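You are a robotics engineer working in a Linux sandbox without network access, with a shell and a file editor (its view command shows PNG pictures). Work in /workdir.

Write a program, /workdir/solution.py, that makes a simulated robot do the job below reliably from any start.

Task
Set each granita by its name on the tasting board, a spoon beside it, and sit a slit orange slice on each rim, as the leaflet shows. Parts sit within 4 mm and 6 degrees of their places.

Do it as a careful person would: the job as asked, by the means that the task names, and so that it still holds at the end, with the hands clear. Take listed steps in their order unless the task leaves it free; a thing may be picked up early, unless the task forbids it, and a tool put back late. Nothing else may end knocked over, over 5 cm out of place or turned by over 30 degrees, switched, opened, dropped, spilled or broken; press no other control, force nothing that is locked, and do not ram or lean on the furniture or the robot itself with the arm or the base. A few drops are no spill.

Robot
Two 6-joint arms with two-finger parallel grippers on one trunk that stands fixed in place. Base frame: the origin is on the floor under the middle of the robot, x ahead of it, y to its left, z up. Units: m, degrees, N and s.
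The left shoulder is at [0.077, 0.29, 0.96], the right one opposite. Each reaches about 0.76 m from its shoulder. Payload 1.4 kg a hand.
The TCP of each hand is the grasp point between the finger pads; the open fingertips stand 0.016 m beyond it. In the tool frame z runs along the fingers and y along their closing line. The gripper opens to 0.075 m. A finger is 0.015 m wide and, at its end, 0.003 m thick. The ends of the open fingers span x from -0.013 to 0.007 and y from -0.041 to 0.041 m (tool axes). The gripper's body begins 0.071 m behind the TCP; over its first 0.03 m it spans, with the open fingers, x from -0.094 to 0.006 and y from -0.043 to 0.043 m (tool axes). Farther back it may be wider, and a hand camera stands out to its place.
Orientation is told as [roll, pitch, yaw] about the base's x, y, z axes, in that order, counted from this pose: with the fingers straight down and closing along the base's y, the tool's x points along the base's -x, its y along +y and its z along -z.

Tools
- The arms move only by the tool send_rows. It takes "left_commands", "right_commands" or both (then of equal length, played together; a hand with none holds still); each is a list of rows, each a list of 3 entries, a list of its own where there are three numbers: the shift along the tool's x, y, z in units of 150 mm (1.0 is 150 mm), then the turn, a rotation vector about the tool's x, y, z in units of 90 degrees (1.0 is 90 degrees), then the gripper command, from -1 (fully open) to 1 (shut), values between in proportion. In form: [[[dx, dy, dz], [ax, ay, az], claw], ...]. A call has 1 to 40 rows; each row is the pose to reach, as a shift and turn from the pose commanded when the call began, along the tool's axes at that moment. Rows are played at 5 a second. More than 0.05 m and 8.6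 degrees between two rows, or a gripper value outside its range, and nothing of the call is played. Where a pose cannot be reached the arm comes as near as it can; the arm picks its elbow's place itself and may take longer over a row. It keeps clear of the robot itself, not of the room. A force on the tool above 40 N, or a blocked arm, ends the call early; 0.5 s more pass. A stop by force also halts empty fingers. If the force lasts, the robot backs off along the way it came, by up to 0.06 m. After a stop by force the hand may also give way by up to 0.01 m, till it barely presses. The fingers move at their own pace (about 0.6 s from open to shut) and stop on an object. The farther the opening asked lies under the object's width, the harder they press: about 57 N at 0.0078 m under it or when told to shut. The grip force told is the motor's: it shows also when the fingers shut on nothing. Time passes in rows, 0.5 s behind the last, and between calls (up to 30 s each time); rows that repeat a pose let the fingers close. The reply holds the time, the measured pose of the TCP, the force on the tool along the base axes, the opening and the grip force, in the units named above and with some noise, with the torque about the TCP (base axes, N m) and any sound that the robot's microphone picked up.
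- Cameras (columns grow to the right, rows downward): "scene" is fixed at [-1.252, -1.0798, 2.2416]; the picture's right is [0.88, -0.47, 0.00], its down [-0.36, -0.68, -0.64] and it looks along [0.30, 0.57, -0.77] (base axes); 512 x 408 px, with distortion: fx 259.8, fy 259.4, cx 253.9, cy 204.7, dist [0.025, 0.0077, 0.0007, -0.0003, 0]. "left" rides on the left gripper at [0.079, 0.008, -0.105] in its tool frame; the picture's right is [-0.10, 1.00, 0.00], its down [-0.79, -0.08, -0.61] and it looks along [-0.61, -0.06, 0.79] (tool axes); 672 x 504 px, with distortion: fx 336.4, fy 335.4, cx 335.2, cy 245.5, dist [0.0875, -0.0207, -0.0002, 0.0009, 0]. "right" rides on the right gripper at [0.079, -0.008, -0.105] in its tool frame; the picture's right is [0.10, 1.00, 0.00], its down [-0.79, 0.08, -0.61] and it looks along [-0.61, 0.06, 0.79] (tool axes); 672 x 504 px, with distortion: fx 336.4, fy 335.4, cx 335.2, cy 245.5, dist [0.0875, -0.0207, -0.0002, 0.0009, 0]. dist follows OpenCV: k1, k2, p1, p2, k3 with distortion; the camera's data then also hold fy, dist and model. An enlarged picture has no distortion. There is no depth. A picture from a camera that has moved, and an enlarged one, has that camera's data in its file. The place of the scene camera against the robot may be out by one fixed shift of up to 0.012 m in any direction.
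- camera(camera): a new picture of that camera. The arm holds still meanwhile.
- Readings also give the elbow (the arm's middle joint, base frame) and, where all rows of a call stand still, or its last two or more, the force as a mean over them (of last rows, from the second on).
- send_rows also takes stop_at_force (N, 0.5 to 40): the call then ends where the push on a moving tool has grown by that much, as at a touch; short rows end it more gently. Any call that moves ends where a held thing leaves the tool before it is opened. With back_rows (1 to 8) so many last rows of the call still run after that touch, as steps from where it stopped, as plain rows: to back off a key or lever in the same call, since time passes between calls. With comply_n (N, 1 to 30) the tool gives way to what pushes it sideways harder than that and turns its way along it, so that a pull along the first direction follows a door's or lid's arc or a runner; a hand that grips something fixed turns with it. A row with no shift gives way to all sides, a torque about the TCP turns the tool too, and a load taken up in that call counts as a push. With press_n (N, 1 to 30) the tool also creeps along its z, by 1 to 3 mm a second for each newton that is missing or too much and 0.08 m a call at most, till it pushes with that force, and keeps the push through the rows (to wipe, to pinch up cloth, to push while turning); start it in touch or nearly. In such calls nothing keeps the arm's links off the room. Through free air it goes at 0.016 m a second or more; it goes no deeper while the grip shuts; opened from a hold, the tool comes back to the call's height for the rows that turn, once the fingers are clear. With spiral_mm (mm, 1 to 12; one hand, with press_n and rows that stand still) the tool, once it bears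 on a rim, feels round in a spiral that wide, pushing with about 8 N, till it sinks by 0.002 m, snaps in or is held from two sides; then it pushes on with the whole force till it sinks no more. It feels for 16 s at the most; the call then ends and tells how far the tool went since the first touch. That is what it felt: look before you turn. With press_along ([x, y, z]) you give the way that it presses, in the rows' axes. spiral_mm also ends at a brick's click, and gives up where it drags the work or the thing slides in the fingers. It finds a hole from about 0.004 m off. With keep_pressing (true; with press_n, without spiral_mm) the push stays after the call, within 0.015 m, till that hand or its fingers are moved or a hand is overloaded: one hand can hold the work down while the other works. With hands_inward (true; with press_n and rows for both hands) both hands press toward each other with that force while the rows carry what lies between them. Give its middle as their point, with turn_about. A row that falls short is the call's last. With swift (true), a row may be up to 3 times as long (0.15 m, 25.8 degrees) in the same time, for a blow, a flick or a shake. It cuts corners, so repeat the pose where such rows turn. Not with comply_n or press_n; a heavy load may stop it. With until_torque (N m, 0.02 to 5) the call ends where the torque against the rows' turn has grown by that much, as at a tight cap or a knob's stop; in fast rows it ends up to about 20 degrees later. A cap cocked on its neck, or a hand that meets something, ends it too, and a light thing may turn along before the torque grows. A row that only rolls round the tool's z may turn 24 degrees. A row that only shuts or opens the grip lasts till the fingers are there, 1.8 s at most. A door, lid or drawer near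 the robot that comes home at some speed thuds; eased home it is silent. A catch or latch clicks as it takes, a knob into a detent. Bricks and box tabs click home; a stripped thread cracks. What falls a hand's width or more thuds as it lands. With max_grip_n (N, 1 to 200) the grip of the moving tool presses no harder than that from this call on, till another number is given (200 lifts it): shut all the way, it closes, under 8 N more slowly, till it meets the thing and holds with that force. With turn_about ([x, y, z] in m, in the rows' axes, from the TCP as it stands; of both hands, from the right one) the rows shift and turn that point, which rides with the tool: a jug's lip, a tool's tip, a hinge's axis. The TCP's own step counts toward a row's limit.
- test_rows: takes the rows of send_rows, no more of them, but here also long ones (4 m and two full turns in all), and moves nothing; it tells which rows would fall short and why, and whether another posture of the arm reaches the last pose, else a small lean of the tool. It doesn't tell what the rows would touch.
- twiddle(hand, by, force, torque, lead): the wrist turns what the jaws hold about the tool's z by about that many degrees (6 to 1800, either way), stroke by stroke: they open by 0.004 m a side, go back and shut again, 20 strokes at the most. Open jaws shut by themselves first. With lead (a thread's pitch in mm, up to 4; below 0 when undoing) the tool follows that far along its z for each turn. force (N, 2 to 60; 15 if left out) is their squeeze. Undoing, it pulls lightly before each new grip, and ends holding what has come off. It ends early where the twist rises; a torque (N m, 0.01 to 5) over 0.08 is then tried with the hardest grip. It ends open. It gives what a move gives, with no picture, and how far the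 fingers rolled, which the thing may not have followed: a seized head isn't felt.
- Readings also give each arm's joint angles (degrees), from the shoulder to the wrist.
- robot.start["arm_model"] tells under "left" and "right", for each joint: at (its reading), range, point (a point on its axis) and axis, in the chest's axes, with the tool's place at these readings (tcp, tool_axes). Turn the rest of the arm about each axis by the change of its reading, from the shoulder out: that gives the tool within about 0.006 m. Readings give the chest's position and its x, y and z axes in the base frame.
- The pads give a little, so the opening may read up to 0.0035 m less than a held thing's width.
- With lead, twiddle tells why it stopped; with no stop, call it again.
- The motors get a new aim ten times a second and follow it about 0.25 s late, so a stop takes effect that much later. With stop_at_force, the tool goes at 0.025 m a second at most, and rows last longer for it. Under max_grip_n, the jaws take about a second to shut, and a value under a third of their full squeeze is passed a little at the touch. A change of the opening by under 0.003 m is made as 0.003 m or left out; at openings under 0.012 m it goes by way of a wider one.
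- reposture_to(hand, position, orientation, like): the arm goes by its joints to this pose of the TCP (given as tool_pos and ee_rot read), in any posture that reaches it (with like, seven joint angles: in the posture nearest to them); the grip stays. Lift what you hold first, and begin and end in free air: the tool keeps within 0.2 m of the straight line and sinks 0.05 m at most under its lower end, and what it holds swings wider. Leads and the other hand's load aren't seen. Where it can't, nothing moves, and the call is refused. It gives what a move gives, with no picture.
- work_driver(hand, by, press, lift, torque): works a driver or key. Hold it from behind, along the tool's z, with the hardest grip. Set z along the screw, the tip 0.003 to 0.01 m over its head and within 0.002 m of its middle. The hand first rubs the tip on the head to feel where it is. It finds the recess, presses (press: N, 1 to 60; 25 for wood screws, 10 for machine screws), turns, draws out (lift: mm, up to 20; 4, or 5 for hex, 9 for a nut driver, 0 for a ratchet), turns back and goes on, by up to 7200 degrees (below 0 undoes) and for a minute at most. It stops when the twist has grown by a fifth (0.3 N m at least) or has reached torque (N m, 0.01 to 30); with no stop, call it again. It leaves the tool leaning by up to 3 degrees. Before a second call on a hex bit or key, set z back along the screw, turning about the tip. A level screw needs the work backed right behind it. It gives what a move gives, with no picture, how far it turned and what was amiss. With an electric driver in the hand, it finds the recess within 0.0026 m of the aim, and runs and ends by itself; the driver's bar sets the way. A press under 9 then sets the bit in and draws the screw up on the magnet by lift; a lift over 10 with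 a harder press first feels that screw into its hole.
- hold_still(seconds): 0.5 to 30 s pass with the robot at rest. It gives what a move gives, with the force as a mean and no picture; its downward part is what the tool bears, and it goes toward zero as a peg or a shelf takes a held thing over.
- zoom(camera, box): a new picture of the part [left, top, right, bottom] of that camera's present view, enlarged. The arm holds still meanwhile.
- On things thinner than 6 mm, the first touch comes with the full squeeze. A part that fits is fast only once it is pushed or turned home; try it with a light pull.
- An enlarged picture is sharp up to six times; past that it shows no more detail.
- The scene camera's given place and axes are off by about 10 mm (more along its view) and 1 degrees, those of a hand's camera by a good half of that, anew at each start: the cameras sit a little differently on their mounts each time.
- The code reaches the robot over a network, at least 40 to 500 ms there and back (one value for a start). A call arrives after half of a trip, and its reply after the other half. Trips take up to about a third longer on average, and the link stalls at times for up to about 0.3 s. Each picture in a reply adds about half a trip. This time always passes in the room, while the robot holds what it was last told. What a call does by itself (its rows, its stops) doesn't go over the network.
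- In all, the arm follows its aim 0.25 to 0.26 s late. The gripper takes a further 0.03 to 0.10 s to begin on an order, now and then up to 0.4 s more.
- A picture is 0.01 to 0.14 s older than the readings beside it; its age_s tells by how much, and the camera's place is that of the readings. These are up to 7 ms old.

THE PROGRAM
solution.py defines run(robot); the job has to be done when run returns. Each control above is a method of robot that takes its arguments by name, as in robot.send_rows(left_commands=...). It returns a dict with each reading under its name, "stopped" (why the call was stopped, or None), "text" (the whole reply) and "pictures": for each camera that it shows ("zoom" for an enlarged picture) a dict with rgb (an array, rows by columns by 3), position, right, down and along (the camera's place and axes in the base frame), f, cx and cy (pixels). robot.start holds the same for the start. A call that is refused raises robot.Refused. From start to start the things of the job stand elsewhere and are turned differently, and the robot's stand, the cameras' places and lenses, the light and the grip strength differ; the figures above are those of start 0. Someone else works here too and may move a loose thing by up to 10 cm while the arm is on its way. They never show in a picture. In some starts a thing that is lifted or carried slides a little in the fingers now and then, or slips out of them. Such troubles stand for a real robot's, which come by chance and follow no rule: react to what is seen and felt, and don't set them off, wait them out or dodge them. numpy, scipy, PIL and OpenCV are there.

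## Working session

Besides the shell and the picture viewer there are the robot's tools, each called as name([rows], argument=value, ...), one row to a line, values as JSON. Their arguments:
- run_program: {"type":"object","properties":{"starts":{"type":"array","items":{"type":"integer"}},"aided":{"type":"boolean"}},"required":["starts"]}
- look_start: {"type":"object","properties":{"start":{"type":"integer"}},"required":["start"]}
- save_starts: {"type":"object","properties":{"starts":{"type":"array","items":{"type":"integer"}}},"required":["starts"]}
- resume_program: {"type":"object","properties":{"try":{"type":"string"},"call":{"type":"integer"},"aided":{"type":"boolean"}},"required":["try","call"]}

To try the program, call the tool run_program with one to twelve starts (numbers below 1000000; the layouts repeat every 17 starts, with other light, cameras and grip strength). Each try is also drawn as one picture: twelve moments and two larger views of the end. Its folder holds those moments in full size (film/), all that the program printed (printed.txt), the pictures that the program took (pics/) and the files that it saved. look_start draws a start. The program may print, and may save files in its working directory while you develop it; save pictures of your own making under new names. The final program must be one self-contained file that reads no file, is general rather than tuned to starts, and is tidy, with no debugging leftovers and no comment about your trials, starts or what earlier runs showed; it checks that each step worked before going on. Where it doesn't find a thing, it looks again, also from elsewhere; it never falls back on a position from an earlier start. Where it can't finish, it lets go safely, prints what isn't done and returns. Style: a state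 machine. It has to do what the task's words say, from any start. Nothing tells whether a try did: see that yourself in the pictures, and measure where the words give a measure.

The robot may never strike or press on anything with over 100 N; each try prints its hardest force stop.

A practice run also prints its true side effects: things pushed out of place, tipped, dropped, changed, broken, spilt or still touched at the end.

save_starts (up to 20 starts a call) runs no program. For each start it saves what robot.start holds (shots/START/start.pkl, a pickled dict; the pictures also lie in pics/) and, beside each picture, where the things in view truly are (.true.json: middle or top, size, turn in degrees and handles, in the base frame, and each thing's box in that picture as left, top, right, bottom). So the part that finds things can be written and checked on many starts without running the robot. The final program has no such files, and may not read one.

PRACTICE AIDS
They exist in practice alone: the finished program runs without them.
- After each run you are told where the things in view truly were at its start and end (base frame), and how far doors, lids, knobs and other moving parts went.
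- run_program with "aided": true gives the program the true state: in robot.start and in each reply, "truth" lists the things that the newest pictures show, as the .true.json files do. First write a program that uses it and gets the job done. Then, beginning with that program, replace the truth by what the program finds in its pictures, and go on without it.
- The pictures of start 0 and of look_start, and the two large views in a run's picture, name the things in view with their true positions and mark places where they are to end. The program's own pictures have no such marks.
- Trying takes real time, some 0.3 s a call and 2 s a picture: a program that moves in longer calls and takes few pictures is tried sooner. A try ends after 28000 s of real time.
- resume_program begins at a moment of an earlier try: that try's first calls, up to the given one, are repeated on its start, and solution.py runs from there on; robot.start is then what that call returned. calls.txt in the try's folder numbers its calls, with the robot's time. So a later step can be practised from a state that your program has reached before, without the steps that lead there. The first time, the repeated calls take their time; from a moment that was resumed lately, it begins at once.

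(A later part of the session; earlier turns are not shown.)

```bash
cd /workdir && cat src/30_view.py src/50_calib.py
```

```text
# ---------------------------------------------------------------- pictures

def sample(image, uv):
    """Bilinear values of an image at pixel positions of any array shape."""
    flat = np.asarray(uv, np.float32).reshape(-1, 2)
    padded = np.zeros((len(flat) // 1000 + 1) * 2000, np.float32).reshape(-1, 2)
    padded[:len(flat)] = flat
    values = cv2.remap(image, padded.reshape(-1, 1000, 2), None, cv2.INTER_LINEAR,
                       borderMode=cv2.BORDER_REPLICATE)
    return values.reshape((-1,) + image.shape[2:])[:len(flat)].reshape(uv.shape[:-1] + image.shape[2:])


def lens(picture, rays):
    """Pixels of points given in the camera's frame; far outside the picture if out of sight."""
    depth = np.maximum(rays[..., 2], 1e-4)
    x, y = rays[..., 0] / depth, rays[..., 1] / depth
    if "dist" in picture:
        k1, k2, p1, p2, k3 = picture["dist"]
        r2 = np.minimum(x * x + y * y, 2.0)
        x, y = np.clip(x, -3, 3), np.clip(y, -3, 3)
        k = 1 + r2 * (k1 + r2 * (k2 + r2 * k3))
        x, y = (x * k + 2 * p1 * x * y + p2 * (r2 + 2 * x * x),
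                y * k + p1 * (r2 + 2 * y * y) + 2 * p2 * x * y)
    return np.clip(np.stack([picture["cx"] + picture["f"] * x,
                             picture["cy"] + picture.get("fy", picture["f"]) * y], -1), -9e3, 9e3)


BLUR = {"edge": (0.6, 0.3), "outer": (0.6, 0.3), "hand": (0.6, 0.3), "wood": (2.5, 1.5), "lip": (0.7, 0.3), "peel": (0.9, 0.35)}


class View:
    """A hand camera's picture, with the arm's state at that moment."""

    def __init__(self, arm, picture):
        self.arm, self.picture = arm, picture
        self.read, self.lag, self.trim, self.width = arm.read.copy(), arm.lag(), arm.trim, arm.width
        self.rgb = cv2.GaussianBlur(picture["rgb"].astype(np.float32), (0, 0), 0.7)
        self.free = np.zeros(self.rgb.shape[:2], np.uint8)
        self.free[4:-4, 4:-4] = 1
        self.slope = None

    def mask(self, pieces, margin=4):
        """Leave out of account what some convex pieces, given as points of the room, cover."""
        hidden, eye = np.zeros_like(self.free), inv(self.camera())
        for piece in pieces:
            rays = carry(eye, piece)
            if (rays[:, 2] > 0.01).any():
                cv2.fillConvexPoly(hidden, cv2.convexHull(lens(self.picture, rays[rays[:, 2] > 0.01]).astype(np.int32)), 1)
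        self.free &= 1 - cv2.dilate(hidden, np.ones((2 * margin + 1,) * 2))
        return self

    def mask_robot(self, margin=4):
        self.free[4:-4, 4:-4] = 1
        tool = self.camera() @ inv(self.arm.mount)
        return self.mask([carry(tool, piece) for piece in hand_pieces(self.width)] + [BEAM_TOP], margin)

    def peel(self):
        return peel_likeness(self.rgb)

    def grain(self):
        return grain(cv2.GaussianBlur(self.rgb, (0, 0), 0.7))

    def camera(self, error=0.0):
        arm = self.arm
        return self.trim @ arm.base @ forward(arm.hand, arm.true_joints(self.read, self.lag) + error) @ arm.mount

    def shows(self, rays):
        return (sample(self.free, lens(self.picture, rays)) > 0) & (rays[..., 2] > 0.02)

    def at(self, points, image=None):
        """The picture's values at points of the room, and which of them it shows."""
        rays = carry(inv(self.camera()), points)
        return sample(self.rgb if image is None else image, lens(self.picture, rays)), self.shows(rays)

    def across(self, kind, uv, normal, reach, scale):
        """Strength of an edge of this kind along each normal, where 1 is just about telling."""
        pad = 6 + int(2 * scale)
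        spots = uv[:, None] + np.arange(-reach - pad, reach + pad + 1)[:, None] * normal[:, None]
        if kind == "hand":
            return np.abs(np.sum(sample(self.slope, spots) * normal[:, None], axis=2))[:, pad:-pad] / 0.15
        along = normal[:, None, ::-1] * [-1.5, 1.5]
        rgb = sample(self.rgb, np.array([spots - along, spots, spots + along])).mean(axis=0)
        smooth = ndimage.gaussian_filter1d
        if kind == "wood":
            strength = -smooth(yellowness(rgb), 1.8, 1, order=1) / 0.015
        elif kind == "peel":
            strength = -smooth(orangeness(rgb), 1.2, 1, order=1) / 0.025
        else:
            strength = np.linalg.norm(smooth(np.sqrt(rgb + 5), 0.7, 1, order=1), axis=2) / 0.15
        if kind == "outer":
            strength = 3 * np.tanh(strength / 3) + 0.02 * strength
            beyond = np.max([np.roll(strength, -k, axis=1) for k in range(4, pad + 1)], axis=0)
            peaks = (strength > np.roll(strength, 1, axis=1)) & (strength >= np.roll(strength, -1, axis=1))
            strength = strength * ndimage.maximum_filter1d(peaks / np.maximum(1, 0.5 + beyond), 3, axis=1)
        if kind == "lip":
            half = max(1.3, 0.85 * scale)
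            strength = np.sqrt(np.prod([ndimage.shift(strength, (0, s), order=1) for s in (half, -half)], axis=0))
            strength = smooth(strength, 0.4 * half, 1)
        return strength[:, pad:-pad]


def yellowness(rgb):
    return (rgb[..., 1] - rgb[..., 2]) / (rgb[..., 1] + rgb[..., 2] + 12)


def orangeness(rgb):
    return (rgb[..., 0] - rgb[..., 2]) / (rgb[..., 0] + rgb[..., 2] + 12)


def floor_grid(x, y, z, step):
    """Points of a level grid; rows run along y and columns along x."""
    xs, ys = np.meshgrid(np.arange(*x, step), np.arange(*y, step))
    return np.dstack([xs, ys, np.full_like(xs, z)])


def summits(score, apart, least):
    """Cells of a map's local maxima above a level, highest first."""
    cells = np.argwhere((score == ndimage.maximum_filter(score, 2 * apart + 1)) & (score > least))
    return sorted(map(tuple, cells), key=lambda cell: -score[cell])


def strokes(corners, step):
    """Short strokes (pairs of points, m) spaced along a polyline that is given in mm."""
    corners = np.array(corners, float)
    along = np.r_[0, np.cumsum(np.linalg.norm(np.diff(corners, axis=0), axis=1))]
    count = max(1, round(along[-1] / step))
    at = (np.arange(count)[:, None] + [0.5, 0.52]) * along[-1] / count
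    return np.stack([np.interp(at, along, c) for c in corners.T], -1) * MM


def circle(radius, z, count=48, centre=(0, 0), span=(0, 360)):
    """Strokes along a level circle that is given in mm, anticlockwise."""
    a = np.radians(span[0] + (np.arange(count)[:, None] + [0.5, 0.52]) * (span[1] - span[0]) / count)
    return np.stack([centre[0] + radius * np.cos(a), centre[1] + radius * np.sin(a), z + 0 * a], -1) * MM


def rectangle(x, y, z):
    return strokes([(-x, -y, z), (x, -y, z), (x, y, z), (-x, y, z), (-x, -y, z)], 4)


def edge_peaks(strength, reach, count=4):
    """The strongest peaks in profiles across an outline: offsets in pixels and weights up to 1."""
    before, here, after = strength[:, :-2], strength[:, 1:-1], strength[:, 2:]
    middle = here.shape[1] // 2
    peak = (here > before) & (here >= after) & (np.abs(np.arange(here.shape[1]) - middle) <= reach[:, None])
    offset = np.arange(here.shape[1]) - middle + 0.5 * (after - before) / np.maximum(2 * here - before - after, 1e-6)
    height = np.where(peak, np.maximum(here, 0), 0)
    best = np.argsort(-height, axis=1)[:, :count]
    height = np.take_along_axis(height, best, 1)
    weight = height ** 2 / (height ** 2 + 1) * (0.6 + 0.4 * height / (height[:, :1] + 1e-9))
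    return np.where(height > 0, np.take_along_axis(offset, best, 1), 1e3), weight


def agree(J, offsets, weights, blur, x, scatter, tries):
    """The change of x that lays most strokes on a peak, annealed from several random starts."""
    changes = np.random.default_rng(0).normal(size=(tries, len(x))) * scatter
    changes[0] = 0
    widest = max(1.0, 0.5 * scatter * np.median(np.linalg.norm(J, axis=1) / blur))
    for width in list(np.geomspace(widest, 1.0, 7)) + [1.0, 1.0]:
        sigma = width * blur
        miss = offsets - (changes @ J.T)[:, :, None]
        likely = weights / (1 + (miss / sigma[:, None]) ** 2 / 4) ** 2
        pick = likely.argmax(axis=2)[:, :, None]
        miss, likely = np.take_along_axis(miss, pick, 2)[..., 0], np.take_along_axis(likely, pick, 2)[..., 0]
        weighted = (0.5 * likely / sigma ** 2)[:, None, :] * J.T
        knowledge = weighted @ J + np.eye(len(x))
        changes += np.linalg.solve(knowledge, weighted @ miss[..., None] - (x + changes)[..., None])[..., 0]
    best = np.argmax(likely.sum(axis=1) - 0.5 * np.sum((x + changes) ** 2, axis=1))
    return changes[best], knowledge[best], likely[best]


Fit = collections.namedtuple("Fit", "x covariance match seen")


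def snap(shape, place, views, spread, start=None, scatters=(1.0, 0.25, 0.0), tries=24):
    """Fit a shape's outline to the edges in pictures.

    place(x, view) is the shape's pose in a camera's frame, spread the uncertainty of x (values
    or a matrix root), and shape(eye) gives (kind of edge, strokes) pairs as seen from a point.
    The result tells how well the visible strokes match, and what share of them is visible.
    """
    root = np.diag(spread) if np.ndim(spread) == 1 else spread
    x = np.zeros(root.shape[1]) if start is None else np.linalg.lstsq(root, start, rcond=None)[0]
    for scatter in scatters:
        parts, total = [], 0
        for view in views:
            T = place(root @ x, view)
            nudged = np.array([place(root @ (x + 0.01 * e), view) for e in np.eye(len(x))])
            for kind, lines in shape(inv(T)[:3, 3]):
                total += len(lines)
                lines = lines[view.shows(carry(T, lines[:, 0]))]
                if not len(lines):
                    continue
                uv = lens(view.picture, carry(T, lines))
                normal = unit(uv[:, 1] - uv[:, 0])[:, ::-1] * [-1, 1]
                moved = lens(view.picture, lines[:, 0] @ nudged[:, :3, :3].transpose(0, 2, 1) + nudged[:, None, :3, 3])
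                J = np.sum((moved - uv[:, 0]) * normal, axis=2).T / 0.01
                reach = np.minimum(2.5 * scatter * np.linalg.norm(J, axis=1), 70) + 4
                scale = view.picture["f"] * MM / carry(T, lines[:, 0])[:, 2]
                strength = view.across(kind, uv[:, 0], normal, int(reach.max()) + 1, scale.mean())
                parts.append((J, *edge_peaks(strength, reach), np.hypot(BLUR[kind][0], BLUR[kind][1] * scale)))
        if sum(len(part[0]) for part in parts) < 8:
            return Fit(root @ x, root @ root.T, 0.0, 0.0)
        change, knowledge, likely = agree(*map(np.concatenate, zip(*parts)), x, scatter, tries if scatter else 1)
        x = x + change
    return Fit(root @ x, root @ np.linalg.solve(knowledge, root.T), likely.mean(), len(likely) / total)


# ---------------------------------------------------------------- finding the board, and calibrating on it

OFFSETS = np.array([0.7, 0.6, 0.6, 2.8, 2, 2.8])         # degrees by which the joints' readings may be out
JITTER = np.array([0.07, 0.05, 0.05, 0.08, 0.12, 0.1])   # degrees by which they stray from any model


def lock_board(place, view, spread):
    """Fit the board in one picture, both directly and by way of its wood-coloured silhouette."""
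    rough = snap(board_outline, place, [view], spread, scatters=(1, 0.5))
    return max(snap(board_edges, place, [view], spread, scatters=(0.7, 0.2, 0.05, 0)),
               snap(board_edges, place, [view], spread, rough.x, (0.1, 0.03, 0)), key=lambda fit: fit.match)


def spot_board(views, step=0.008):
    """Rough pose of the board: the board-sized wood-coloured patch whose edges fit best, or None."""
    grid = floor_grid((-0.2, 1.1), (-1.0, 1.0), BOARD_TOP, step)
    tint, seen = 0.0, 0.0
    for view in views:
        rgb, shown = view.at(grid)
        wood = np.interp(yellowness(rgb), [0.05, 0.25, 0.38, 0.45], [0, 1, 1, 0]) * (rgb[..., 0] > 1.05 * rgb[..., 1])
        tint, seen = tint + wood * shown, seen + shown
    tint = np.where(seen > 0, tint / np.maximum(seen, 1), 0.3).astype(np.float32)
    reachable = np.all([np.linalg.norm(grid - shoulder(hand), axis=2) < 0.92 for hand in SIDE], axis=0)
    window = floor_grid((-38 * step, 38.5 * step), (-38 * step, 38.5 * step), 0, step)
    yaws, scores = range(-160, -19, 4), []
    for yaw in yaws:
        beyond = (np.abs(carry(rz(-yaw), window)) - BOARD_CORNERS[2] * MM)[..., :2].max(axis=2)
        inside, round_it = beyond < 0, (beyond > 0.01) & (beyond < 0.045)
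        scores.append(cv2.filter2D(tint, -1, inside / inside.sum() - round_it / round_it.sum()) * reachable)
    for cell in summits(np.max(scores, axis=0), 8, 0.05)[:4]:
        guess = move(grid[cell]) @ rz(yaws[np.argmax(scores, axis=0)[cell]])

        def place(x, view):
            return inv(view.camera(x[:6]) @ move(x[9:] * MM)) @ guess @ twist([x[6], x[7], 0, 0, 0, x[8]])

        fits = [lock_board(place, view, np.r_[OFFSETS, 25, 20, 4, 5, 5, 5]) for view in views]
        fits = [fit.x for fit in fits if fit.match > 0.68 and fit.seen > 0.4]
        if fits:
            x = np.median(fits, axis=0)
            return guess @ twist([x[6], x[7], 0, 0, 0, x[8]])
    return None


def fit_mount(arm, views):
    """Place the camera on the hand by the fingers' outline, which all its pictures share."""
    tones = [np.sqrt(view.rgb.mean(axis=2) + 5) for view in views]
    common = View(arm, views[0].picture)
    common.slope = np.median([np.dstack([cv2.Sobel(t, -1, 1, 0), cv2.Sobel(t, -1, 0, 1)]) / 8 for t in tones], axis=0)
    told = arm.told_mounts[0]
    fit = snap(open_fingers, lambda x, view: inv(told @ twist(x)), [common], [5, 5, 8, 0.6, 0.6, 0.6],
               scatters=(1.3, 0.7, 0.2, 0), tries=40)
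    arm.mount = told @ twist(fit.x)
    for view in views:
        view.mask_robot()


def calibrate(arms, views, board):
    """Estimate both arms' reading errors and the board's pose, taking in one picture after another."""
    own = np.r_[OFFSETS, 0.6, 0.6, 0.6, 0.5, 0.5, 0.2, 0.1, 0.05, 0.5, 3, 2, 2, 0.3, 0.3, 0.25, 0.15, 0.05]
    spread = np.r_[own, own, 25, 25, 4]
    x, mounts = np.zeros(len(spread)), {arm: arm.mount for arm in arms}

    def apply(x, arm):
        e = x[arms.index(arm) * len(own):]
        arm.offset, arm.gain, arm.droop = e[:6], e[6:12], e[14]
        arm.wind_up = WIND_UP + [e[12], 0, 0, 0, e[13], 0]
        arm.base = move(shoulder(arm.hand)) @ twist([*e[15:20], 0]) @ move(-shoulder(arm.hand))
        arm.mount = twist([0, 0, 0, *e[20:23]]) @ mounts[arm]
        return board @ twist([x[-3], x[-2], 0, 0, 0, x[-1]])

    def place(change, view):
        moved = apply(x + change[6:], view.arm)
        return inv(view.camera(change[:6])) @ moved

    matched = []
    for _ in range(2):
        covariance = np.diag(spread ** 2)
        trusted, matched = matched, []
        for view in trusted + [view for view in views if view not in trusted]:
            root = linalg.block_diag(np.diag(JITTER), np.linalg.cholesky(covariance))
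            if view in trusted:
                fit = snap(board_edges, place, [view], root, scatters=(0.03, 0))
            else:
                fit = lock_board(place, view, root)
            if fit.match > 0.68 and fit.seen > 0.25:
                x, covariance = x + fit.x[6:], fit.covariance[6:, 6:]
                matched.append(view)
    return [apply(x, arm) for arm in arms][0], matched
```

```bash
cd /workdir && cat src/60_locate.py; cat runs/033_start203/printed.txt
```

```text
# ---------------------------------------------------------------- finding things

MIDDLE = {"spoon": 0.005, "glass": 0.06, "slice": 0.0, "rail": 0.015, "rest": 0.01, "board": 0.0}   # height of a thing's middle
# How far a thing may be from where it is expected, in its own axes (mm, degrees).
AT_REST = {"spoon": [4, 4, 3, 4, 4, 3], "glass": [4, 4, 2.5, 2.5, 2.5, 0.01], "slice": [3, 3, 4, 8, 8, 3],
           "rail": [4, 4, 1, 0.3, 0.3, 3], "rest": [4, 4, 1, 0.3, 0.3, 3]}
FLAVOURS = {"passion fruit": (175, 153, 74), "raspberry": (135, 46, 60), "mint": (95, 135, 87), "coffee": (76, 54, 41)}


class Thing:
    def __init__(self, kind, pose, flavour=None):
        self.kind, self.pose, self.flavour = kind, pose, flavour

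    def middle(self, pose=None):
        return carry(self.pose if pose is None else pose, MIDDLE[self.kind] * UP)


def locate(shape, guess, views, spread, wobble=0.15, **search):
    """Refine a thing's pose from several pictures; spread is in its own axes, in mm and degrees."""
    eyes = {view: (k, inv(view.camera())) for k, view in enumerate(views)}

    def place(x, view):
        k, eye = eyes[view]
        return twist([0, 0, 0, x[6 + 2 * k], x[7 + 2 * k], 0]) @ eye @ guess @ twist(x)

    fit = snap(shape, place, views, np.r_[spread, np.full(2 * len(views), wobble if views[1:] else 1e-3)], **search)
    return guess @ twist(fit.x), fit


def locate_at_rest(thing, views, wobble=0.15):
    """Fit a thing that nothing holds. A slice that is nearly upright hangs plumb."""
    guess, spread = thing.pose, np.array(AT_REST[thing.kind], float)
    if thing.kind == "slice" and guess[2, 1] > 0.96:
        guess, spread[3] = guess @ rx(np.degrees(np.arctan2(guess[2, 2], guess[2, 1]))), 0.1
    return locate(EDGES[thing.kind], guess, views, spread, wobble)


def witnesses(views, point, count=4):
    """The nearest views that show a point and most of what is round it, from well above."""
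    near = point + circle(25, 0, 8)[:, 0]
    lines = {view: view.camera()[:3, 3] - point for view in views if view.at(near)[1].mean() > 0.7}
    ranked = sorted(lines, key=lambda view: np.linalg.norm(lines[view]))
    return [view for view in ranked if np.linalg.norm(lines[view]) < 0.62 and unit(lines[view])[2] > 0.35][:count]


def grain(rgb):
    """The direction of a picture's edges as doubled angles, in vectors that are longer the clearer the edge is."""
    dx, dy = (cv2.Sobel(np.sqrt(rgb + 5), -1, *axes) / 8 for axes in ((1, 0), (0, 1)))
    field = np.dstack([np.sum(dy * dy - dx * dx, axis=2), np.sum(-2 * dx * dy, axis=2)])
    return cv2.GaussianBlur(field / (np.sum(dx * dx + dy * dy, axis=2, keepdims=True) + 0.05), (0, 0), 0.8)


def pattern(lines):
    """The grain that strokes would give, weighted so that no one direction outvotes the others."""
    angle = np.radians(bearing(lines[:, 1] - lines[:, 0]))
    weight = np.sum(np.cos(angle - angle[:, None]) ** 12, axis=1) ** -0.8
    return np.c_[np.cos(2 * angle), np.sin(2 * angle)] * (weight / weight.sum())[:, None]


def evidence(kind, pose, views):
    """How well the pictures' grain follows a thing's outline, where 0 is chance and 1 is perfect."""
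    total = 0.0
    for view in views:
        T = inv(view.camera()) @ pose
        rays = carry(T, np.vstack([lines for _, lines in EDGES[kind](inv(T)[:3, 3])]))
        uv = lens(view.picture, rays)
        total += np.sum((sample(view.grain, uv[:, 0]) * pattern(uv))[view.shows(rays[:, 0])])
    return total / (len(views) + 0.3)


def warmth(rgb):
    """0 for the grey of steel or china, up to 1 for the colour of wood."""
    return np.float32(np.interp(orangeness(rgb), [0.06, 0.28], [0, 1]))


def sightings(view, search):
    """(score, pose) wherever the edges in a picture run along an outline that stands at some level."""
    x, y = view.camera()[:2, 3:] + [-0.45, 0.45]
    grid = floor_grid(x, y, search.level + search.outline[..., 2].mean(), search.step)
    cells = np.argwhere(view.at(grid[::10, ::10])[1]) * 10
    if len(cells) < 20:
        return []
    grid = grid[cells[:, 0].min():cells[:, 0].max() + 10, cells[:, 1].min():cells[:, 1].max() + 10]
    rgb, shown = view.at(grid)
    field, warm, scores = grain(rgb) * shown[..., None], cv2.blur(warmth(rgb), (9, 9)), []
    for yaw in search.yaws:
        turned = carry(rz(yaw), search.outline)
        spots = np.round(turned[:, 0, 1::-1] / search.step).astype(int)
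        size = np.abs(spots).max(axis=0)
        kernel = np.zeros((*(2 * size + 1), 2), np.float32)
        np.add.at(kernel, tuple((spots + size).T), pattern(turned))
        scores.append(sum(cv2.filter2D(field[..., k], -1, kernel[..., k], borderType=cv2.BORDER_CONSTANT) for k in (0, 1)))
        for spot in search.grey:
            scores[-1] -= 0.25 * np.roll(warm, -(carry(rz(yaw), spot)[1::-1] / search.step).astype(int), (0, 1))
    best, which = np.max(scores, axis=0), np.argmax(scores, axis=0)
    return [(best[cell], shift(*grid[cell][:2], search.level) @ rz(search.yaws[which[cell]]))
            for cell in summits(best, 8, 0.2)[:10]]


def flavour_at(pose, views):
    """The flavour whose colour a glass's heap has, or None."""
    heap = carry(pose, np.vstack([circle(r, z, 12)[:, 0] for r, z in ((5, 98), (9, 94), (12, 88))]))
    seen = np.vstack([rgb[shown] for rgb, shown in (view.at(heap) for view in views)] + [[(1, 1, 1)]])
    ratios = np.log((np.median(seen, axis=0) + 2) / np.add(list(FLAVOURS.values()), 2))
    unlike = np.linalg.norm(np.c_[np.diff(ratios), ratios.mean(axis=1)] / [0.07, 0.11, 0.3], axis=1)
    return list(FLAVOURS)[unlike.argmin()] if unlike.min() < 6 else None


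# Spread tells how far off a sighting may be, in mm and degrees; grey lists spots that have no colour.
Search = collections.namedtuple("Search", "outline level yaws step spread grey")
SEARCH = {
    "spoon": Search(spoon_edges(UP)[0][1], TABLE + 0.009, range(0, 360, 4), 0.0015, [4, 4, 7, 4, 6, 3], [(0.04, 0, 0.003)]),
    "glass": Search(circle(RIM_RADIUS, RIM_HEIGHT - 1, 100), TABLE + 0.005, [0], 0.0015, [5, 5, 8, 2, 2, 0.01], []),
    "rail": Search(rectangle(75, 22, 4), TABLE, range(0, 180, 3), 0.002, [3, 3, 1.5, 0.3, 0.3, 2], [(0, 0, 0.004)]),
    "rest": Search(rectangle(85, 53, 6), TABLE, range(0, 180, 3), 0.004, [4, 4, 1.5, 0.3, 0.3, 2], [(0, 0, 0.005)]),
}


def weigh(kind, guess, views):
    """(evidence, thing) for a thing that is fitted to the pictures near a guess."""
    search, near = SEARCH[kind], witnesses(views, Thing(kind, guess).middle())
    pose, fit = locate(EDGES[kind], guess, near, search.spread, 0.25)
    if fit.seen < 0.4 or np.abs(fit.x[:6] / search.spread).max() > 5:
        return 0.0, Thing(kind, guess)
    warm = sum(warmth(view.at(carry(pose, spot))[0]) for view in near for spot in search.grey) / len(near)
    return ((evidence(kind, pose, near) + fit.match) / 2 - 0.25 * warm,
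            Thing(kind, pose, flavour_at(pose, near) if kind == "glass" else None))


def discover(kind, views, known, centre, radius):
    """(evidence, thing) for the things of a kind that are seen in a circle, apart from those known; the surest first."""
    tried, alike = [], [thing for thing in known if thing.kind == kind]
    for _, guess in sorted((s for view in views for s in sightings(view, SEARCH[kind])), key=lambda s: -s[0]):
        middle = Thing(kind, guess).middle()
        if (np.linalg.norm(middle - centre) < radius and distance(middle, known) > -8 and distance(middle, alike, 0) > 6
                and all(np.abs(gap(guess, pose)).max() > 4.5 for pose in tried)):
            tried.append(guess)
    turns = (0, 180) if kind == "rest" else (0,)
    return distinct([weigh(kind, guess @ rz(turn), views) for guess in tried[:28] for turn in turns], 0.015)


def spoons_on(rest, views):
    """(evidence, thing) for the spoons that lie across a rest."""
    poses, near = rest.pose @ across_rest(np.arange(-80, 81, 2)), witnesses(views, rest.middle())
    scores = np.array([evidence("spoon", pose, near) for pose in poses])
    return distinct([weigh("spoon", poses[cell], views) for cell in summits(scores, 6, 0.17)], 0.015)


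def distinct(found, apart):
    kept = []
    for match, thing in sorted(found, key=lambda find: -find[0]):
        if all(np.linalg.norm(thing.middle() - other.middle()) > apart for _, other in kept):
            kept.append((match, thing))
    return kept


def peel_likeness(rgb):
    """How far small patches stand out in orange from what is round them, up to 1."""
    redness = (rgb[..., 0] - rgb[..., 1]) / (rgb[..., 0] + rgb[..., 1] + 12)
    tint = np.float32(np.maximum(orangeness(rgb) + redness, 0.12))
    tint -= cv2.morphologyEx(cv2.blur(tint, (5, 5)), cv2.MORPH_OPEN, np.ones((41, 41)))
    return np.float32(np.interp(tint, [0.08, 0.4], [0, 1]) * np.interp(yellowness(rgb), [0, 0.08], [0, 1]))


def disc_scores(poses, views):
    """How much more orange some slice-sized discs are within than round about, up to 1."""
    within = carry(poses, np.vstack([circle(14, 0, 16)[:, 0], circle(8, 0, 8)[:, 0]]))
    ring = carry(poses, circle(SLICE_RADIUS, 0, 16)[:, 0])
    scores = np.zeros(len(poses))
    for view in views:
        sight = view.camera()[:3, 3] - poses[:, None, :3, 3]
        outward = unit(np.cross(np.roll(ring, -1, axis=1) - np.roll(ring, 1, axis=1), sight))
        outward *= np.sign(np.sum(poses[:, None, :3, 2] * sight, axis=2, keepdims=True))
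        scores += view.at(within, view.peel)[0].mean(axis=1) - view.at(ring + 0.004 * outward, view.peel)[0].mean(axis=1)
    return scores / max(1, len(views))


def orient_slice(centre, views):
    """The likeliest pose of a slice near a point."""
    tilt, yaw = combinations((20, 45, 70, 90), range(0, 360, 10))
    turns = np.concatenate([np.eye(4)[None], rz(yaw) @ rx(tilt)])
    poses = (move(centre + np.transpose(combinations(*[(-3 * MM, 0, 3 * MM)] * 3)))[:, None] @ turns).reshape(-1, 4, 4)
    pose = poses[np.argmax(disc_scores(poses, views))]
    if abs(pose[2, 2]) > 0.5:
        turned = pose @ rz(np.arange(0, 360, 6))
        slit = carry(turned, strokes([(0, -5, 0), (0, -14, 0)], 1)[:, 0])
        pose = turned[np.argmin(sum(view.at(slit, view.peel)[0].mean(axis=1) for view in views))]
    return pose


def weigh_slice(guess, views):
    pose, fit = locate_at_rest(Thing("slice", guess), views, 0.25)
    return min(fit.match, disc_scores(pose[None], views)[0] + 0.2), Thing("slice", pose)


def slices_on(support, views):
    """(match, thing) for the slices that hang on a rail's blade or a glass's rim."""
    near = witnesses(views, support.middle())
    poses = support.pose @ (on_rail(np.arange(-70, 71)) if support.kind == "rail" else rz(np.arange(-180, 180, 1.5)) @ ON_RIM)
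    return distinct([weigh_slice(poses[cell], near) for cell in summits(disc_scores(poses, near), 8, 0.2)], 0.012)


def discover_slices(views, solids, step=0.004):
    """(match, thing) for the slices, found where the orange patches of several pictures meet in space."""
    levels = TABLE + np.array([2, 10, 19, 31, 45, 80, 97]) * MM
    grid = np.array([floor_grid((-0.1, 0.95), (-0.85, 0.85), level, step) for level in levels])
    orange, seen = 0.0, 0.0
    for view in views:
        value, shown = view.at(grid, cv2.dilate(view.peel, np.ones((5, 5))))
        orange, seen = orange + value * shown, seen + shown
    score = orange / (seen + 0.7)
    score[score > 0.1] *= distance(grid[score > 0.1], solids) > -3
    found = []
    for cell in summits(ndimage.gaussian_filter(score, (0, 0.8, 0.8)), 4, 0.3)[:24]:
        near = witnesses(views, grid[cell])
        if near[1:]:
            found.append(weigh_slice(orient_slice(grid[cell], near), near))
    return distinct(found, 0.012)


def read_names(board, views):
    """The flavour printed before each recess, told by the lettering's size, or None if it is unclear.

    PASSION FRUIT takes two lines; the others are as wide as they are long.
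    """
    sizes = []
    for k in range(4):
        plate = board @ recess_pose(k) @ shift(0, -0.061, HOLLOW * MM)
        grid = carry(plate, floor_grid((-0.039, 0.039), (-0.02, 0.02), 0, 0.0005))
        tones = [rgb.sum(axis=2) for rgb, shown in (view.at(grid) for view in witnesses(views, plate[:3, 3], 9)) if shown.all()]
        if len(tones) < 2:
            return None
        tone = np.median([tone / (ndimage.grey_closing(tone, 15) + 1) for tone in tones], axis=0)
        rows, columns = np.nonzero(tone < (1 + np.percentile(tone, 3)) / 2)
        sizes.append([np.ptp(np.percentile(spots, (3, 97))) for spots in (rows, columns)])
    heights, widths = np.transpose(sizes)
    order = np.argsort(np.where(heights == heights.max(), np.inf, widths))
    if heights.max() < 1.25 * np.sort(heights)[-2] or np.diff(widths[order[:3]]).min() < 4:
        return None
    return [sorted(FLAVOURS, key=len)[rank] for rank in np.argsort(order)]
Setback: the glass is not where it was seen
Setback: a slice is not seen in the fingers
Setback: the glass is not where it was seen
Setback: a slice is not seen in the fingers
Setback: the glass is not where it was seen
Setback: a slice is not seen in the fingers
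Setback: a slice is not seen in the fingers
Setback: a slice does not go onto the rim
Setback: a slice does not go onto the rim
Setback: a slice does not go onto the rim
Setback: a slice does not go onto the rim
Setback: a slice does not go onto the rim
Setback: a slice does not go onto the rim
Setback: a slice does not go onto the rim
Setback: a slice does not go onto the rim
Setback: a slice does not go onto the rim
Setback: a slice cannot be set down the way it is held
Setback: a slice is not where it was expected
Not done: the coffee slice
```

```bash
cd /workdir && cat src/10_kin.py src/20_arm.py
```

```text
"""Sets a granita tasting board in the leaflet's order: the spoons, then the glasses, then the orange slices.

Things are found by fitting their outlines to the hand cameras' pictures. The arms are soft and their readings
are out, so they are calibrated on the board first, and each fine move is trimmed by a close look at its target.
The state machine is the class Job, at the end. Lengths are in m and angles in degrees unless noted otherwise.
"""
import collections
import functools
import itertools

import cv2
import numpy as np
from scipy import linalg, ndimage, optimize
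from scipy.sparse import csgraph
from scipy.spatial.transform import Rotation

MM = 0.001
UP = np.array([0.0, 0.0, 1.0])


class Setback(Exception):
    """A step did not work; the state machine looks again and retries."""


# ---------------------------------------------------------------- frames (one or an array of them)

def unit(v):
    v = np.asarray(v, float)
    return v / np.maximum(np.linalg.norm(v, axis=-1, keepdims=True), 1e-12)


def shift(x, y, z):
    T = np.zeros(np.broadcast(x, y, z).shape + (4, 4)) + np.eye(4)
    T[..., 0, 3], T[..., 1, 3], T[..., 2, 3] = x, y, z
    return T


def spin(i, j, degrees):
    a = np.radians(degrees)
    T = np.zeros(a.shape + (4, 4)) + np.eye(4)
    T[..., i, i] = T[..., j, j] = np.cos(a)
    T[..., j, i], T[..., i, j] = np.sin(a), -np.sin(a)
    return T


def rx(degrees):
    return spin(1, 2, degrees)


def ry(degrees):
    return spin(2, 0, degrees)


def rz(degrees):
    return spin(0, 1, degrees)


def move(v):
    return shift(*np.moveaxis(np.asarray(v, float), -1, 0))


def inv(T):
    return np.linalg.inv(T)


def carry(T, points):
    """Points of a frame in its parent's axes; an array of frames carries a list of points each."""
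    if T.ndim == 2:
        return np.asarray(points, float) @ T[:3, :3].T + T[:3, 3]
    return np.asarray(points, float) @ np.swapaxes(T[..., :3, :3], -1, -2) + T[..., None, :3, 3]


def twist(v):
    """Pose from a shift in mm and a rotation vector in degrees."""
    T = np.eye(4)
    T[:3, :3], T[:3, 3] = cv2.Rodrigues(np.radians(np.asarray(v[3:6], float)))[0], np.asarray(v[:3]) * MM
    return T


def turn_of(T):
    return Rotation.from_matrix(T[..., :3, :3]).as_rotvec(degrees=True)


def gap(A, B):
    """What leads from pose A to pose B, in base axes: mm and degrees."""
    return np.concatenate([(B[..., :3, 3] - A[..., :3, 3]) / MM, turn_of(B @ inv(A))], axis=-1)


def nudge(T, v):
    """A pose shifted, and turned about its own origin, in base axes; the reverse of gap."""
    return move(T[:3, 3]) @ twist(v) @ move(-T[:3, 3]) @ T


def swung(T, axis, degrees):
    """A pose turned about another frame's z."""
    return axis @ rz(degrees) @ inv(axis) @ T


def bearing(v):
    return np.degrees(np.arctan2(v[..., 1], v[..., 0]))


def wrap(a):
    return (a + 180) % 360 - 180


def combinations(*ranges):
    return [axis.ravel().astype(float) for axis in np.meshgrid(*ranges, indexing="ij")]


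# ---------------------------------------------------------------- kinematics

SIDE = {"left": 1.0, "right": -1.0}
DOWN = np.diag([-1.0, 1.0, -1.0, 1.0])
JOINT_LOW = np.array([-140, -88, 20, -88, -88, -118.0])
JOINT_HIGH = np.array([140, 118, 175, 88, 88, 118.0])
UPPER_ARM, FOREARM, WRIST = 0.264, np.array([0.245, 0, 0.06]), 0.074
HAND = np.array([0.044, 0, 0.1663])


def shoulder(hand):
    return np.array([0.06, 0.3 * SIDE[hand], 0.96])


def links(hand, q):
    """Frames at the elbow, the forearm's end, the wrist and the tool."""
    q = np.moveaxis(np.asarray(q, float), -1, 0)
    elbow = move(shoulder(hand)) @ rz(q[0]) @ shift(0.02, 0, 0) @ ry(q[1]) @ shift(0, 0, UPPER_ARM)
    end = elbow @ ry(q[2] - 90) @ shift(*FOREARM)
    wrist = end @ ry(q[3] - 90) @ shift(0, 0, -WRIST)
    return elbow, end, wrist, wrist @ rx(q[4]) @ rz(q[5]) @ DOWN @ shift(*HAND)


def forward(hand, q):
    return links(hand, q)[3]


def inverse(hand, T):
    """Elbow-up joint angles for tool poses; beyond its length the arm comes out straight."""
    w = T[..., :3, 3] - T[..., :3, :3] @ HAND - shoulder(hand)
    swing = bearing(w)
    M = rz(-swing) @ T @ DOWN
    pitch = np.arctan2(M[..., 0, 2], M[..., 2, 2])
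    out = np.hypot(w[..., 0], w[..., 1]) - 0.02 + WRIST * np.sin(pitch)
    high = w[..., 2] + WRIST * np.cos(pitch)
    fore = np.linalg.norm(FOREARM)
    bend = np.arccos(np.clip((out ** 2 + high ** 2 - UPPER_ARM ** 2 - fore ** 2) / (2 * UPPER_ARM * fore), -1, 1))
    lift = np.arctan2(out, high) - np.arctan2(fore * np.sin(bend), UPPER_ARM + fore * np.cos(bend))
    elbow = bend + np.arctan2(FOREARM[2], FOREARM[0])
    return wrap(np.degrees(np.stack([
        np.radians(swing), lift, elbow, pitch + np.pi - lift - elbow,
        np.arcsin(np.clip(-M[..., 1, 2], -1, 1)), np.arctan2(M[..., 1, 0], M[..., 1, 1])], axis=-1)))


def jacobian(hand, q, point):
    """Motion of a frame on the tool (mm, degrees) per degree of each joint."""
    return gap(forward(hand, q) @ point, forward(hand, q + 0.01 * np.eye(6)) @ point).T / 0.01


# ---------------------------------------------------------------- one arm

OPEN = 0.075
WORKING = np.array([0, 50, 60, 40, 0, 0.0])              # a posture in the middle of the work
FRICTION = np.array([0.6, 1.8, 1.2, 1.4, 1.35, 0.9])     # degrees that a moving joint trails its aim
WIND_UP = np.array([0.43, 0.06, 0.06, 0.05, 0.15, 0.1])  # share of a motor's lag by which its gears wind up
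GIVE = np.array([0.7, 0.7, 0.7, 5.7, 5.7, 5.7])          # degrees that a joint gives way per N m
JERK = np.array([0.1, 0.13, 0.16, 0.09, 0.09, 0.09])     # how unevenly a joint makes a small step


class Arm:
    """Moves a soft arm by joint angles, making up for friction, sag and reading errors."""

    def __init__(self, robot, hand):
        self.robot, self.hand, self.partner = robot, hand, None
        self.shaken = False          # whether a stop has left the commanded pose uncertain
        self.offset, self.gain, self.droop = np.zeros(6), np.zeros(6), 0.0
        self.wind_up, self.base = WIND_UP, np.eye(4)
        self.trim = np.eye(4)        # correction of the tool's pose that holds near the present posture
        self.friction = FRICTION.copy()
        self.sag = np.zeros(6)       # lead of the aim that is neither friction nor load
        self.way = np.zeros(6)       # direction in which each joint was last sent
        self.weight, self.load_at = 0.0, np.eye(4)
        self.opening = OPEN
        self.take(robot.start)
        self.aim = self.read.copy()
        self.told_mounts = [inv(forward(hand, self.read)) @ camera_pose(robot.start["pictures"][hand])]
        self.mount = self.told_mounts[0]

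    def take(self, reply):
        """Keep a reply's readings; the tool's pose sharpens the rounded joint angles."""
        s, a = SIDE[self.hand], reply[self.hand + "_joint angles"]
        self.read = np.array([-s * a[0], a[1], a[3], a[4], s * (a[5] - 90), s * a[6]])
        roll, pitch, yaw = reply[self.hand + "_ee_rot"]
        self.sharpen(move(reply[self.hand + "_tool_pos"]) @ rz(yaw) @ ry(pitch) @ rx(roll) @ DOWN, np.eye(4), 0.04)
        self.width, self.squeeze = reply[self.hand + "_gripper_width"], reply[self.hand + "_finger_force"]

    def sharpen(self, told, point, spread):
        weight = 1 / np.array([0.15, 0.15, 0.15, 0.06, 0.06, 0.06])
        J = jacobian(self.hand, self.read, point) * weight[:, None]
        miss = gap(forward(self.hand, self.read) @ point, told) * weight
        self.read = self.read + np.linalg.solve(J.T @ J + np.eye(6) / spread ** 2, J.T @ miss)

    def picture(self, box=None):
        """A picture, whole or enlarged; the camera pose that it tells brings the readings up to date."""
        if box is None:
            picture = self.robot.camera(camera=self.hand)["pictures"][self.hand]
        else:
            picture = self.robot.zoom(camera=self.hand, box=box)["pictures"]["zoom"]
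        told = camera_pose(picture)
        self.told_mounts.append(inv(forward(self.hand, self.read)) @ told)
        self.sharpen(told, np.median(self.told_mounts, axis=0), 0.15)
        return picture

    def lag(self):
        return np.clip(self.aim - self.read, -FRICTION, FRICTION)

    def error(self, q):
        """True joint angles less their readings, in a posture."""
        droop = self.droop * np.sin(np.radians(q[..., 1:4].sum(axis=-1, keepdims=True)))
        return self.offset + self.gain * np.sin(np.radians(q - WORKING)) + droop * [0, 0, 0, 1, 0, 0]

    def true_joints(self, read, lag):
        return read + self.error(read) - self.wind_up * lag

    def joints(self):
        return self.true_joints(self.read, self.lag())

    def tool(self, q=None):
        return self.trim @ self.base @ forward(self.hand, self.joints() if q is None else q)

    def solve(self, T):
        return inverse(self.hand, inv(self.trim @ self.base) @ T)

    def spare(self, q):
        """Degrees that each joint has left to its nearer end, by its true angle and by its reading."""
        read = q - self.error(q)
        return np.minimum(np.minimum(q, read) - JOINT_LOW, JOINT_HIGH - np.maximum(q, read))

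    def reposture(self, q):
        """Go through free air to a posture; afterwards the commanded pose is known."""
        s, aim = SIDE[self.hand], np.clip(q - self.error(q), JOINT_LOW + 1, JOINT_HIGH - 1)
        T = forward(self.hand, aim)
        like = np.array([-s * aim[0], aim[1], 0, aim[2], aim[3], 90 + s * aim[4], s * aim[5]])
        self.way, self.shaken = np.sign(aim - self.read), False
        self.finish(self.robot.reposture_to(
            hand=self.hand, position=T[:3, 3].tolist(), like=like.tolist(),
            orientation=Rotation.from_matrix((T @ DOWN)[:3, :3]).as_euler("xyz", degrees=True).tolist()), aim)

    def finish(self, reply, aim):
        """Note the end of a move. After a stop, both arms hold where they are."""
        self.take(reply)
        self.aim = aim
        if reply["stopped"]:
            for arm in (self, self.partner):
                arm.take(reply)
                arm.aim, arm.shaken = arm.read.copy(), True
            raise Setback(f"the {self.hand} arm was {reply['stopped']}")
        if self.astray():
            raise Setback(f"the {self.hand} arm did not get where it was sent")

    def astray(self):
        return np.abs(self.aim - self.read).max() > 10

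    def play(self, aims, openings=None, **options):
        """Send joint aims as rows, with steps split where a row would be too long."""
        openings = [self.opening] * len(aims) if openings is None else openings
        steps, last = [], self.aim
        for aim, opening in zip(np.clip(aims, JOINT_LOW + 0.5, JOINT_HIGH - 0.5), openings):
            d = gap(forward(self.hand, last), forward(self.hand, aim))
            n = int(max(np.linalg.norm(d[:3]) / 46, np.linalg.norm(d[3:]) / 7.6)) + 1
            steps += [(last + (aim - last) * k / n, opening) for k in range(1, n + 1)]
            last = aim
        while steps:
            base, rows = inv(forward(self.hand, self.aim)), []
            for aim, opening in steps[:40]:
                D = base @ forward(self.hand, aim)
                rows.append([(D[:3, 3] / 0.15).tolist(), (turn_of(D) / 90).tolist(),
                             float(np.clip(1 - 2 * opening / OPEN, -1, 1))])
                if np.linalg.norm(turn_of(D)) > 80:
                    break
            aim, self.opening = steps[len(rows) - 1]
            steps = steps[len(rows):]
            self.finish(self.robot.send_rows(**{self.hand + "_commands": rows}, **options), aim)

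    def aim_for(self, q, way):
        """The aim that holds a posture against sag and load, and leads it by so much of the friction."""
        lever = jacobian(self.hand, q, self.load_at)[2] * MM * np.degrees(1) if self.weight else 0
        leaning = [1, 0.65 + 0.5 * np.sin(np.radians(q[1])), 1, 1, 1, 1]
        return q - self.error(q) + self.sag + self.weight * lever * GIVE + way * self.friction * leaning

    def follow(self, path, learn=0.0, urge=0.0):
        """Run along true joint angles, one per row; learn is how far to trust the end for the next move."""
        path = np.vstack([self.joints(), path])
        busy = np.abs(path - path[0]).max(axis=0) > 0.04
        aims = []
        for before, q in zip(path, path[1:]):
            self.way = np.where(busy & (np.abs(q - before) > 0.003), np.sign(q - before), self.way)
            aims += [self.aim_for(before, 0.6 * self.way)] * (not aims)
            aims.append(self.aim_for(q, self.way * np.where(busy, 1 + urge, 0.6)))
        self.play(aims + aims[-1:])
        moved = busy & (np.abs(self.joints() - path[0]) > 0.05)
        extra = np.clip(self.aim - self.aim_for(self.joints(), self.way), -0.8, 0.8) * moved * learn
        self.sag += 0.7 * extra
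        self.friction = np.clip(self.friction + 0.3 * self.way * extra, 0.5 * FRICTION, 1.6 * FRICTION)
        return busy & ~moved

    def sweep(self, knots, speed=30.0, learn=0.3):
        """Pass through close-set postures at an even pace in mm a row, easing in and out."""
        knots = np.vstack([self.joints(), knots])
        tools = forward(self.hand, knots)
        steps = gap(tools[:-1], tools[1:])
        along = np.r_[0, np.cumsum(1e-6 + np.max([
            np.linalg.norm(steps[:, :3], axis=1), 5 * np.linalg.norm(steps[:, 3:], axis=1),
            7 * np.abs(np.diff(knots, axis=0)).max(axis=1)], axis=0))]
        n = int(along[-1] / speed + min(3, along[-1] / 4)) + 1
        pace = np.minimum(1, np.minimum(np.arange(1, n + 1) / 3, (np.arange(n, 0, -1) / 4) ** 1.5))
        at = np.cumsum(pace) / pace.sum() * along[-1]
        self.sag *= 0.5 + 0.5 * np.exp(-along[-1] / 200)
        self.follow(np.array([np.interp(at, along, j) for j in knots.T]).T, learn)

    def line(self, A, B):
        """Postures along the direct way between two tool poses, which curves round the shoulder."""
        axis = move(shoulder(self.hand))
        round_by = wrap(bearing((inv(axis) @ B)[:3, 3]) - bearing((inv(axis) @ A)[:3, 3]))
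        d, rest = gap(A, B), gap(A, swung(B, axis, -round_by))
        shares = np.linspace(0, 1, int(max(np.linalg.norm(d[:3]) / 10, np.linalg.norm(d[3:]) / 4)) + 2)[1:]
        return self.solve(swung(np.array([nudge(A, rest * share) for share in shares]), axis, round_by * shares))

    def glide(self, T, speed=8.0, learn=0.6):
        knots = self.line(self.tool(), T)
        if self.spare(knots[-1]).min() < -1:
            raise Setback(f"the way is beyond the {self.hand} arm's reach")
        self.sweep(knots, speed, learn)

    def settle(self, goal, within, point=np.eye(4), axes=np.eye(4), tries=7):
        """Nudge as few joints as will do until a frame on the tool is at its goal, within 2 degrees and mm along axes."""
        weight = linalg.block_diag(axes[:3, :3].T / np.c_[list(within)], np.eye(3) / 2)
        used = np.array(list(itertools.product((0, 1), repeat=6))[1:])
        urge = np.zeros(6)
        for _ in range(tries):
            q = self.joints()
            miss = weight @ gap(self.tool() @ point, goal)
            if np.abs(miss).max() < 1:
                break
            J = weight @ jacobian(self.hand, q, point)
            K = np.swapaxes(J * used[:, None], 1, 2)
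            steps = np.linalg.solve(K @ J * used[:, None] + 0.03 * np.eye(6), (K @ miss)[..., None])[..., 0]
            costs = np.sum((miss - steps @ J.T) ** 2, axis=1) + used @ (JERK * np.linalg.norm(J, axis=0)) ** 2
            barred = (self.spare(q + steps) < np.minimum(1.5, self.spare(q) - 0.05)).any(axis=1)
            step = steps[np.argmin(costs + 1e3 * (barred | (np.abs(steps).max(axis=1) < 0.06)))]
            urge = urge * (np.sign(step) == self.way)
            stuck = self.follow([q + 0.6 * step, q + step], 0.65, urge)
            urge = (urge + 0.1) * stuck

    def jaws(self, opening, rows=1):
        """Set the fingers' opening, in several rows to let go gently; the joints rest meanwhile."""
        self.play([self.aim_for(self.joints(), 0.4 * self.way)] * (rows + 1),
                  list(np.linspace(self.width, opening, rows + 1)[1:]) + [opening])

    def grip(self, force):
        self.play([self.aim_for(self.joints(), 0.4 * self.way)])
        self.play([self.aim] * 4, [0.0] * 4, max_grip_n=force)

    def holds(self):
        return self.opening == 0 and self.width > 0.0009 and self.squeeze > 0.8


def camera_pose(picture):
    U, _, V = np.linalg.svd(np.c_[picture["right"], picture["down"], picture["along"]])
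    T = move(picture["position"])
    T[:3, :3] = U @ V
    return T
```

```bash
cd /workdir && sed -n 645,705p runs/033_start203/calls.txt | cut -c1-220; cat dev/pv.py; cat dev/lib.py; ls runs/033_start203/pics | head -20; cat runs/033_start203/pics/658*.json
```

```text
645 1378.3 s camera
646 1381.0 s send_rows
647 1381.0 s camera
648 1384.9 s send_rows
649 1387.3 s send_rows
650 1387.3 s camera
651 1391.2 s send_rows
652 1391.3 s camera
653 1395.0 s send_rows
654 1395.0 s camera
655 1399.3 s send_rows
656 1399.3 s camera
657 1402.6 s send_rows
658 1402.7 s camera
659 1406.1 s send_rows
660 1406.2 s camera
661 1409.0 s send_rows
662 1409.1 s camera
663 1413.2 s send_rows
664 1413.2 s camera
665 1415.7 s send_rows
666 1415.8 s camera
667 1419.5 s send_rows
668 1422.0 s send_rows
669 1425.4 s send_rows
670 1428.6 s send_rows
671 1428.7 s camera
672 1431.7 s send_rows
673 1431.8 s camera
674 1435.7 s send_rows
675 1435.7 s camera
676 1439.4 s send_rows
677 1439.4 s camera
678 1442.2 s send_rows
679 1442.2 s camera
680 1446.3 s send_rows
681 1446.4 s camera
682 1449.0 s send_rows
683 1449.1 s camera
684 1451.7 s send_rows
685 1451.8 s camera
686 1478.0 s send_rows
687 1481.4 s send_rows
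688 1481.5 s zoom
689 1486.0 s send_rows
690 1487.6 s send_rows
691 1487.7 s zoom
692 1488.8 s send_rows
693 1493.0 s send_rows
694 1494.4 s send_rows
695 1496.2 s send_rows
696 1496.2 s zoom
697 1498.4 s send_rows
698 1500.6 s send_rows
699 1502.0 s send_rows
700 1503.3 s send_rows
701 1504.1 s send_rows
702 1506.3 s send_rows
703 1508.3 s send_rows
704 1509.6 s send_rows
705 1511.6 s send_rows
import sys,glob,json,cv2,numpy as np,os
# pv.py RUN cols scale n n n ...   |  pv.py RUN list from to
d='/workdir/runs/'+sys.argv[1]+'/pics/'; F={int(os.path.basename(f).split('_')[0]):f for f in glob.glob(d+'*.png')}
if sys.argv[2]=='list':
    o=[]
    for n in sorted(F):
        if int(sys.argv[3])<=n<=int(sys.argv[4]):
            j=json.load(open(F[n][:-3]+'json')); a=j['along']; o.append('%d%s(%.2f,%.2f)'%(n,'W' if abs(a[1])>.8 else F[n].split('_')[-1][0],*j['position'][:2]))
    print(*o)
else:
    cols,sc=int(sys.argv[2]),float(sys.argv[3]); ims=[]
    for n in map(int,sys.argv[4:]):
        im=cv2.resize(cv2.imread(F[n])[::-1,::-1],(int(672*sc),int(504*sc)),interpolation=cv2.INTER_AREA); cv2.putText(im,str(n),(5,22),0,.7,(255,255,0),2); ims.append(im)
    while len(ims)%cols: ims.append(ims[0]*0)
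    cv2.imwrite('/workdir/m.png',np.vstack([np.hstack(ims[i:i+cols]) for i in range(0,len(ims),cols)]))
import os;os.environ["OPENBLAS_NUM_THREADS"]="1"
import glob,pickle,json,sys,time
for _f in sorted(glob.glob('/workdir/src/*.py')): exec(compile(open(_f).read(),_f,'exec'))
np.set_printoptions(precision=2,suppress=True,linewidth=170)
STARTS=[1,2,3,5,6,7,9,10,11,12,14,15]
def data(st): return pickle.load(open(f'/workdir/runs/008_start{st}/log.pkl','rb'))
def grid(ims,cols,name='m.png',sc=1):
    ims=[cv2.resize(i,None,fx=sc,fy=sc,interpolation=cv2.INTER_AREA if sc<1 else cv2.INTER_CUBIC) for i in ims]
    H=max(i.shape[0] for i in ims);W=max(i.shape[1] for i in ims)
    ims=[np.pad(i if i.ndim==3 else np.dstack([i]*3),((0,H-i.shape[0]),(0,W-i.shape[1]),(0,0))) for i in ims]
    while len(ims)%cols: ims.append(ims[0]*0)
    cv2.imwrite('/workdir/'+name,np.vstack([np.hstack(ims[i:i+cols]) for i in range(0,len(ims),cols)])[:,:,::-1])

class _R: pass
def load(st):
    out,truth,log,start=data(st); r=_R(); r.start=start; arms={h:Arm(r,h) for h in SIDE}; V=[]
    for o in out:
        a=arms[o['hand']]; a.read,a.aim,a.width=o['read'],o['aim'],o['width']; v=View(a,o['p']); v.tag=o['tag']; v.hand=a.hand; V.append(v)
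    return arms,V,lambda n:[t for t in truth if n in t['name']]
def draw(v,shape,T,col=(0,255,0),im=None):
    im=v.picture['rgb'].copy() if im is None else im
    for k,L in shape(inv(T)[:3,3]):
        r=carry(T,L[:,0])
        for p,ok in zip(lens(v.picture,r),v.shows(r)): cv2.circle(im,tuple((p*16).astype(int).tolist()),14,col if ok else (0,0,255),-1,cv2.LINE_AA,4)
    return im

def loadc(st):
    arms,V,get=load(st); cal,B=pickle.load(open(f'/workdir/dev/c{st}.pkl','rb'))
    for h,a in arms.items(): a.__dict__.update(cal[h])
    for v in V: v.mask_robot()
    t=get('board')[0]; W=B@inv(move(t['centre'][:2]+[.768])@rz(t['yaw']))
    return arms,V,get,B,W
def run_log(name):
    L=pickle.load(open(glob.glob(f'/workdir/runs/{name}*/log.pkl')[0] if '_' not in name else f'/workdir/runs/{name}/log.pkl','rb')); r=_R(); r.start=L['start']; arms={h:Arm(r,h) for h in SIDE}
    for h,a in arms.items(): a.__dict__.update(L['cal'][h])
    def view(i):
        o=L['views'][i]; a=arms[o['hand']]; a.read,a.aim,a.width,a.trim=o['read'],o['aim'],o['width'],o.get('trim',np.eye(4)); p=dict(o['p'])
        if p['rgb'].ndim<3: p['rgb']=cv2.imdecode(p['rgb'],1)
        v=View(a,p).mask_robot(); v.tag=o['tag']; v.o=o; return v
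    return L,arms,view
def show(view,idx,cols=3,sc=.66):
    ims=[]
    for i in idx:
        v=view(i); im=np.ascontiguousarray(v.picture['rgb'][::-1,::-1]); cv2.putText(im,f'{i} {v.tag}',(5,22),0,.8,(0,255,255),2); ims.append(im)
    grid(ims,cols,sc=sc)
def tw(L,v):
    tb=[t for t in v.o['truth'].values() if 'tasting board' in t['name']][0]
    return L['board']@inv(move(tb['centre'][:2]+[.768])@rz(tb['yaw']))
def fitview(L,view,f,k=0):
    v=view(f['views'][k]); v.free=np.unpackbits(f['free'][k])[:v.free.size].reshape(v.free.shape); return v
def overlay(L,view,idx,cols=2,sc=1):
    ims=[]
    for i in idx:
        v=view(i); im=None
        for f in L['fits']:
            if i in f['views']: v=fitview(L,view,f,f['views'].index(i)); im=draw(v,EDGES[f['kind']],inv(v.camera())@f['pose'],im=im)
        im=np.ascontiguousarray((v.picture['rgb'] if im is None else im)[::-1,::-1]); cv2.putText(im,f'{i} {v.tag}',(5,22),0,.8,(0,255,255),2); ims.append(im)
    grid(ims,cols,sc=sc); return ims
def tr(L,o,name,near):
    T=o['truth'].values(); b=[t for t in T if 'tasting board' in t['name']][0]; I=L['board']@inv(move(b['centre'][:2]+[.768])@rz(b['yaw']))
    return min([I@move(t['centre'])@rz(t['yaw']) for t in T if name in t['name']],key=lambda p:np.linalg.norm(p[:3,3]-near))
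000_left.json
000_left.png
000_right.json
000_right.png
000_scene.json
000_scene.png
005_left.json
005_left.png
007_left.json
007_left.png
010_left.json
010_left.png
014_right.json
014_right.png
016_right.json
016_right.png
019_right.json
019_right.png
023_left.json
023_left.png
{"position": [0.7136, 0.1163, 1.0402], "right": [0.1736, -0.1712, 0.9698], "down": [-0.8879, 0.3988, 0.2293], "along": [-0.426, -0.9009, -0.0828], "f": 1041.4, "cx": 871.6, "cy": 692.9, "age_s": 0.044}
```

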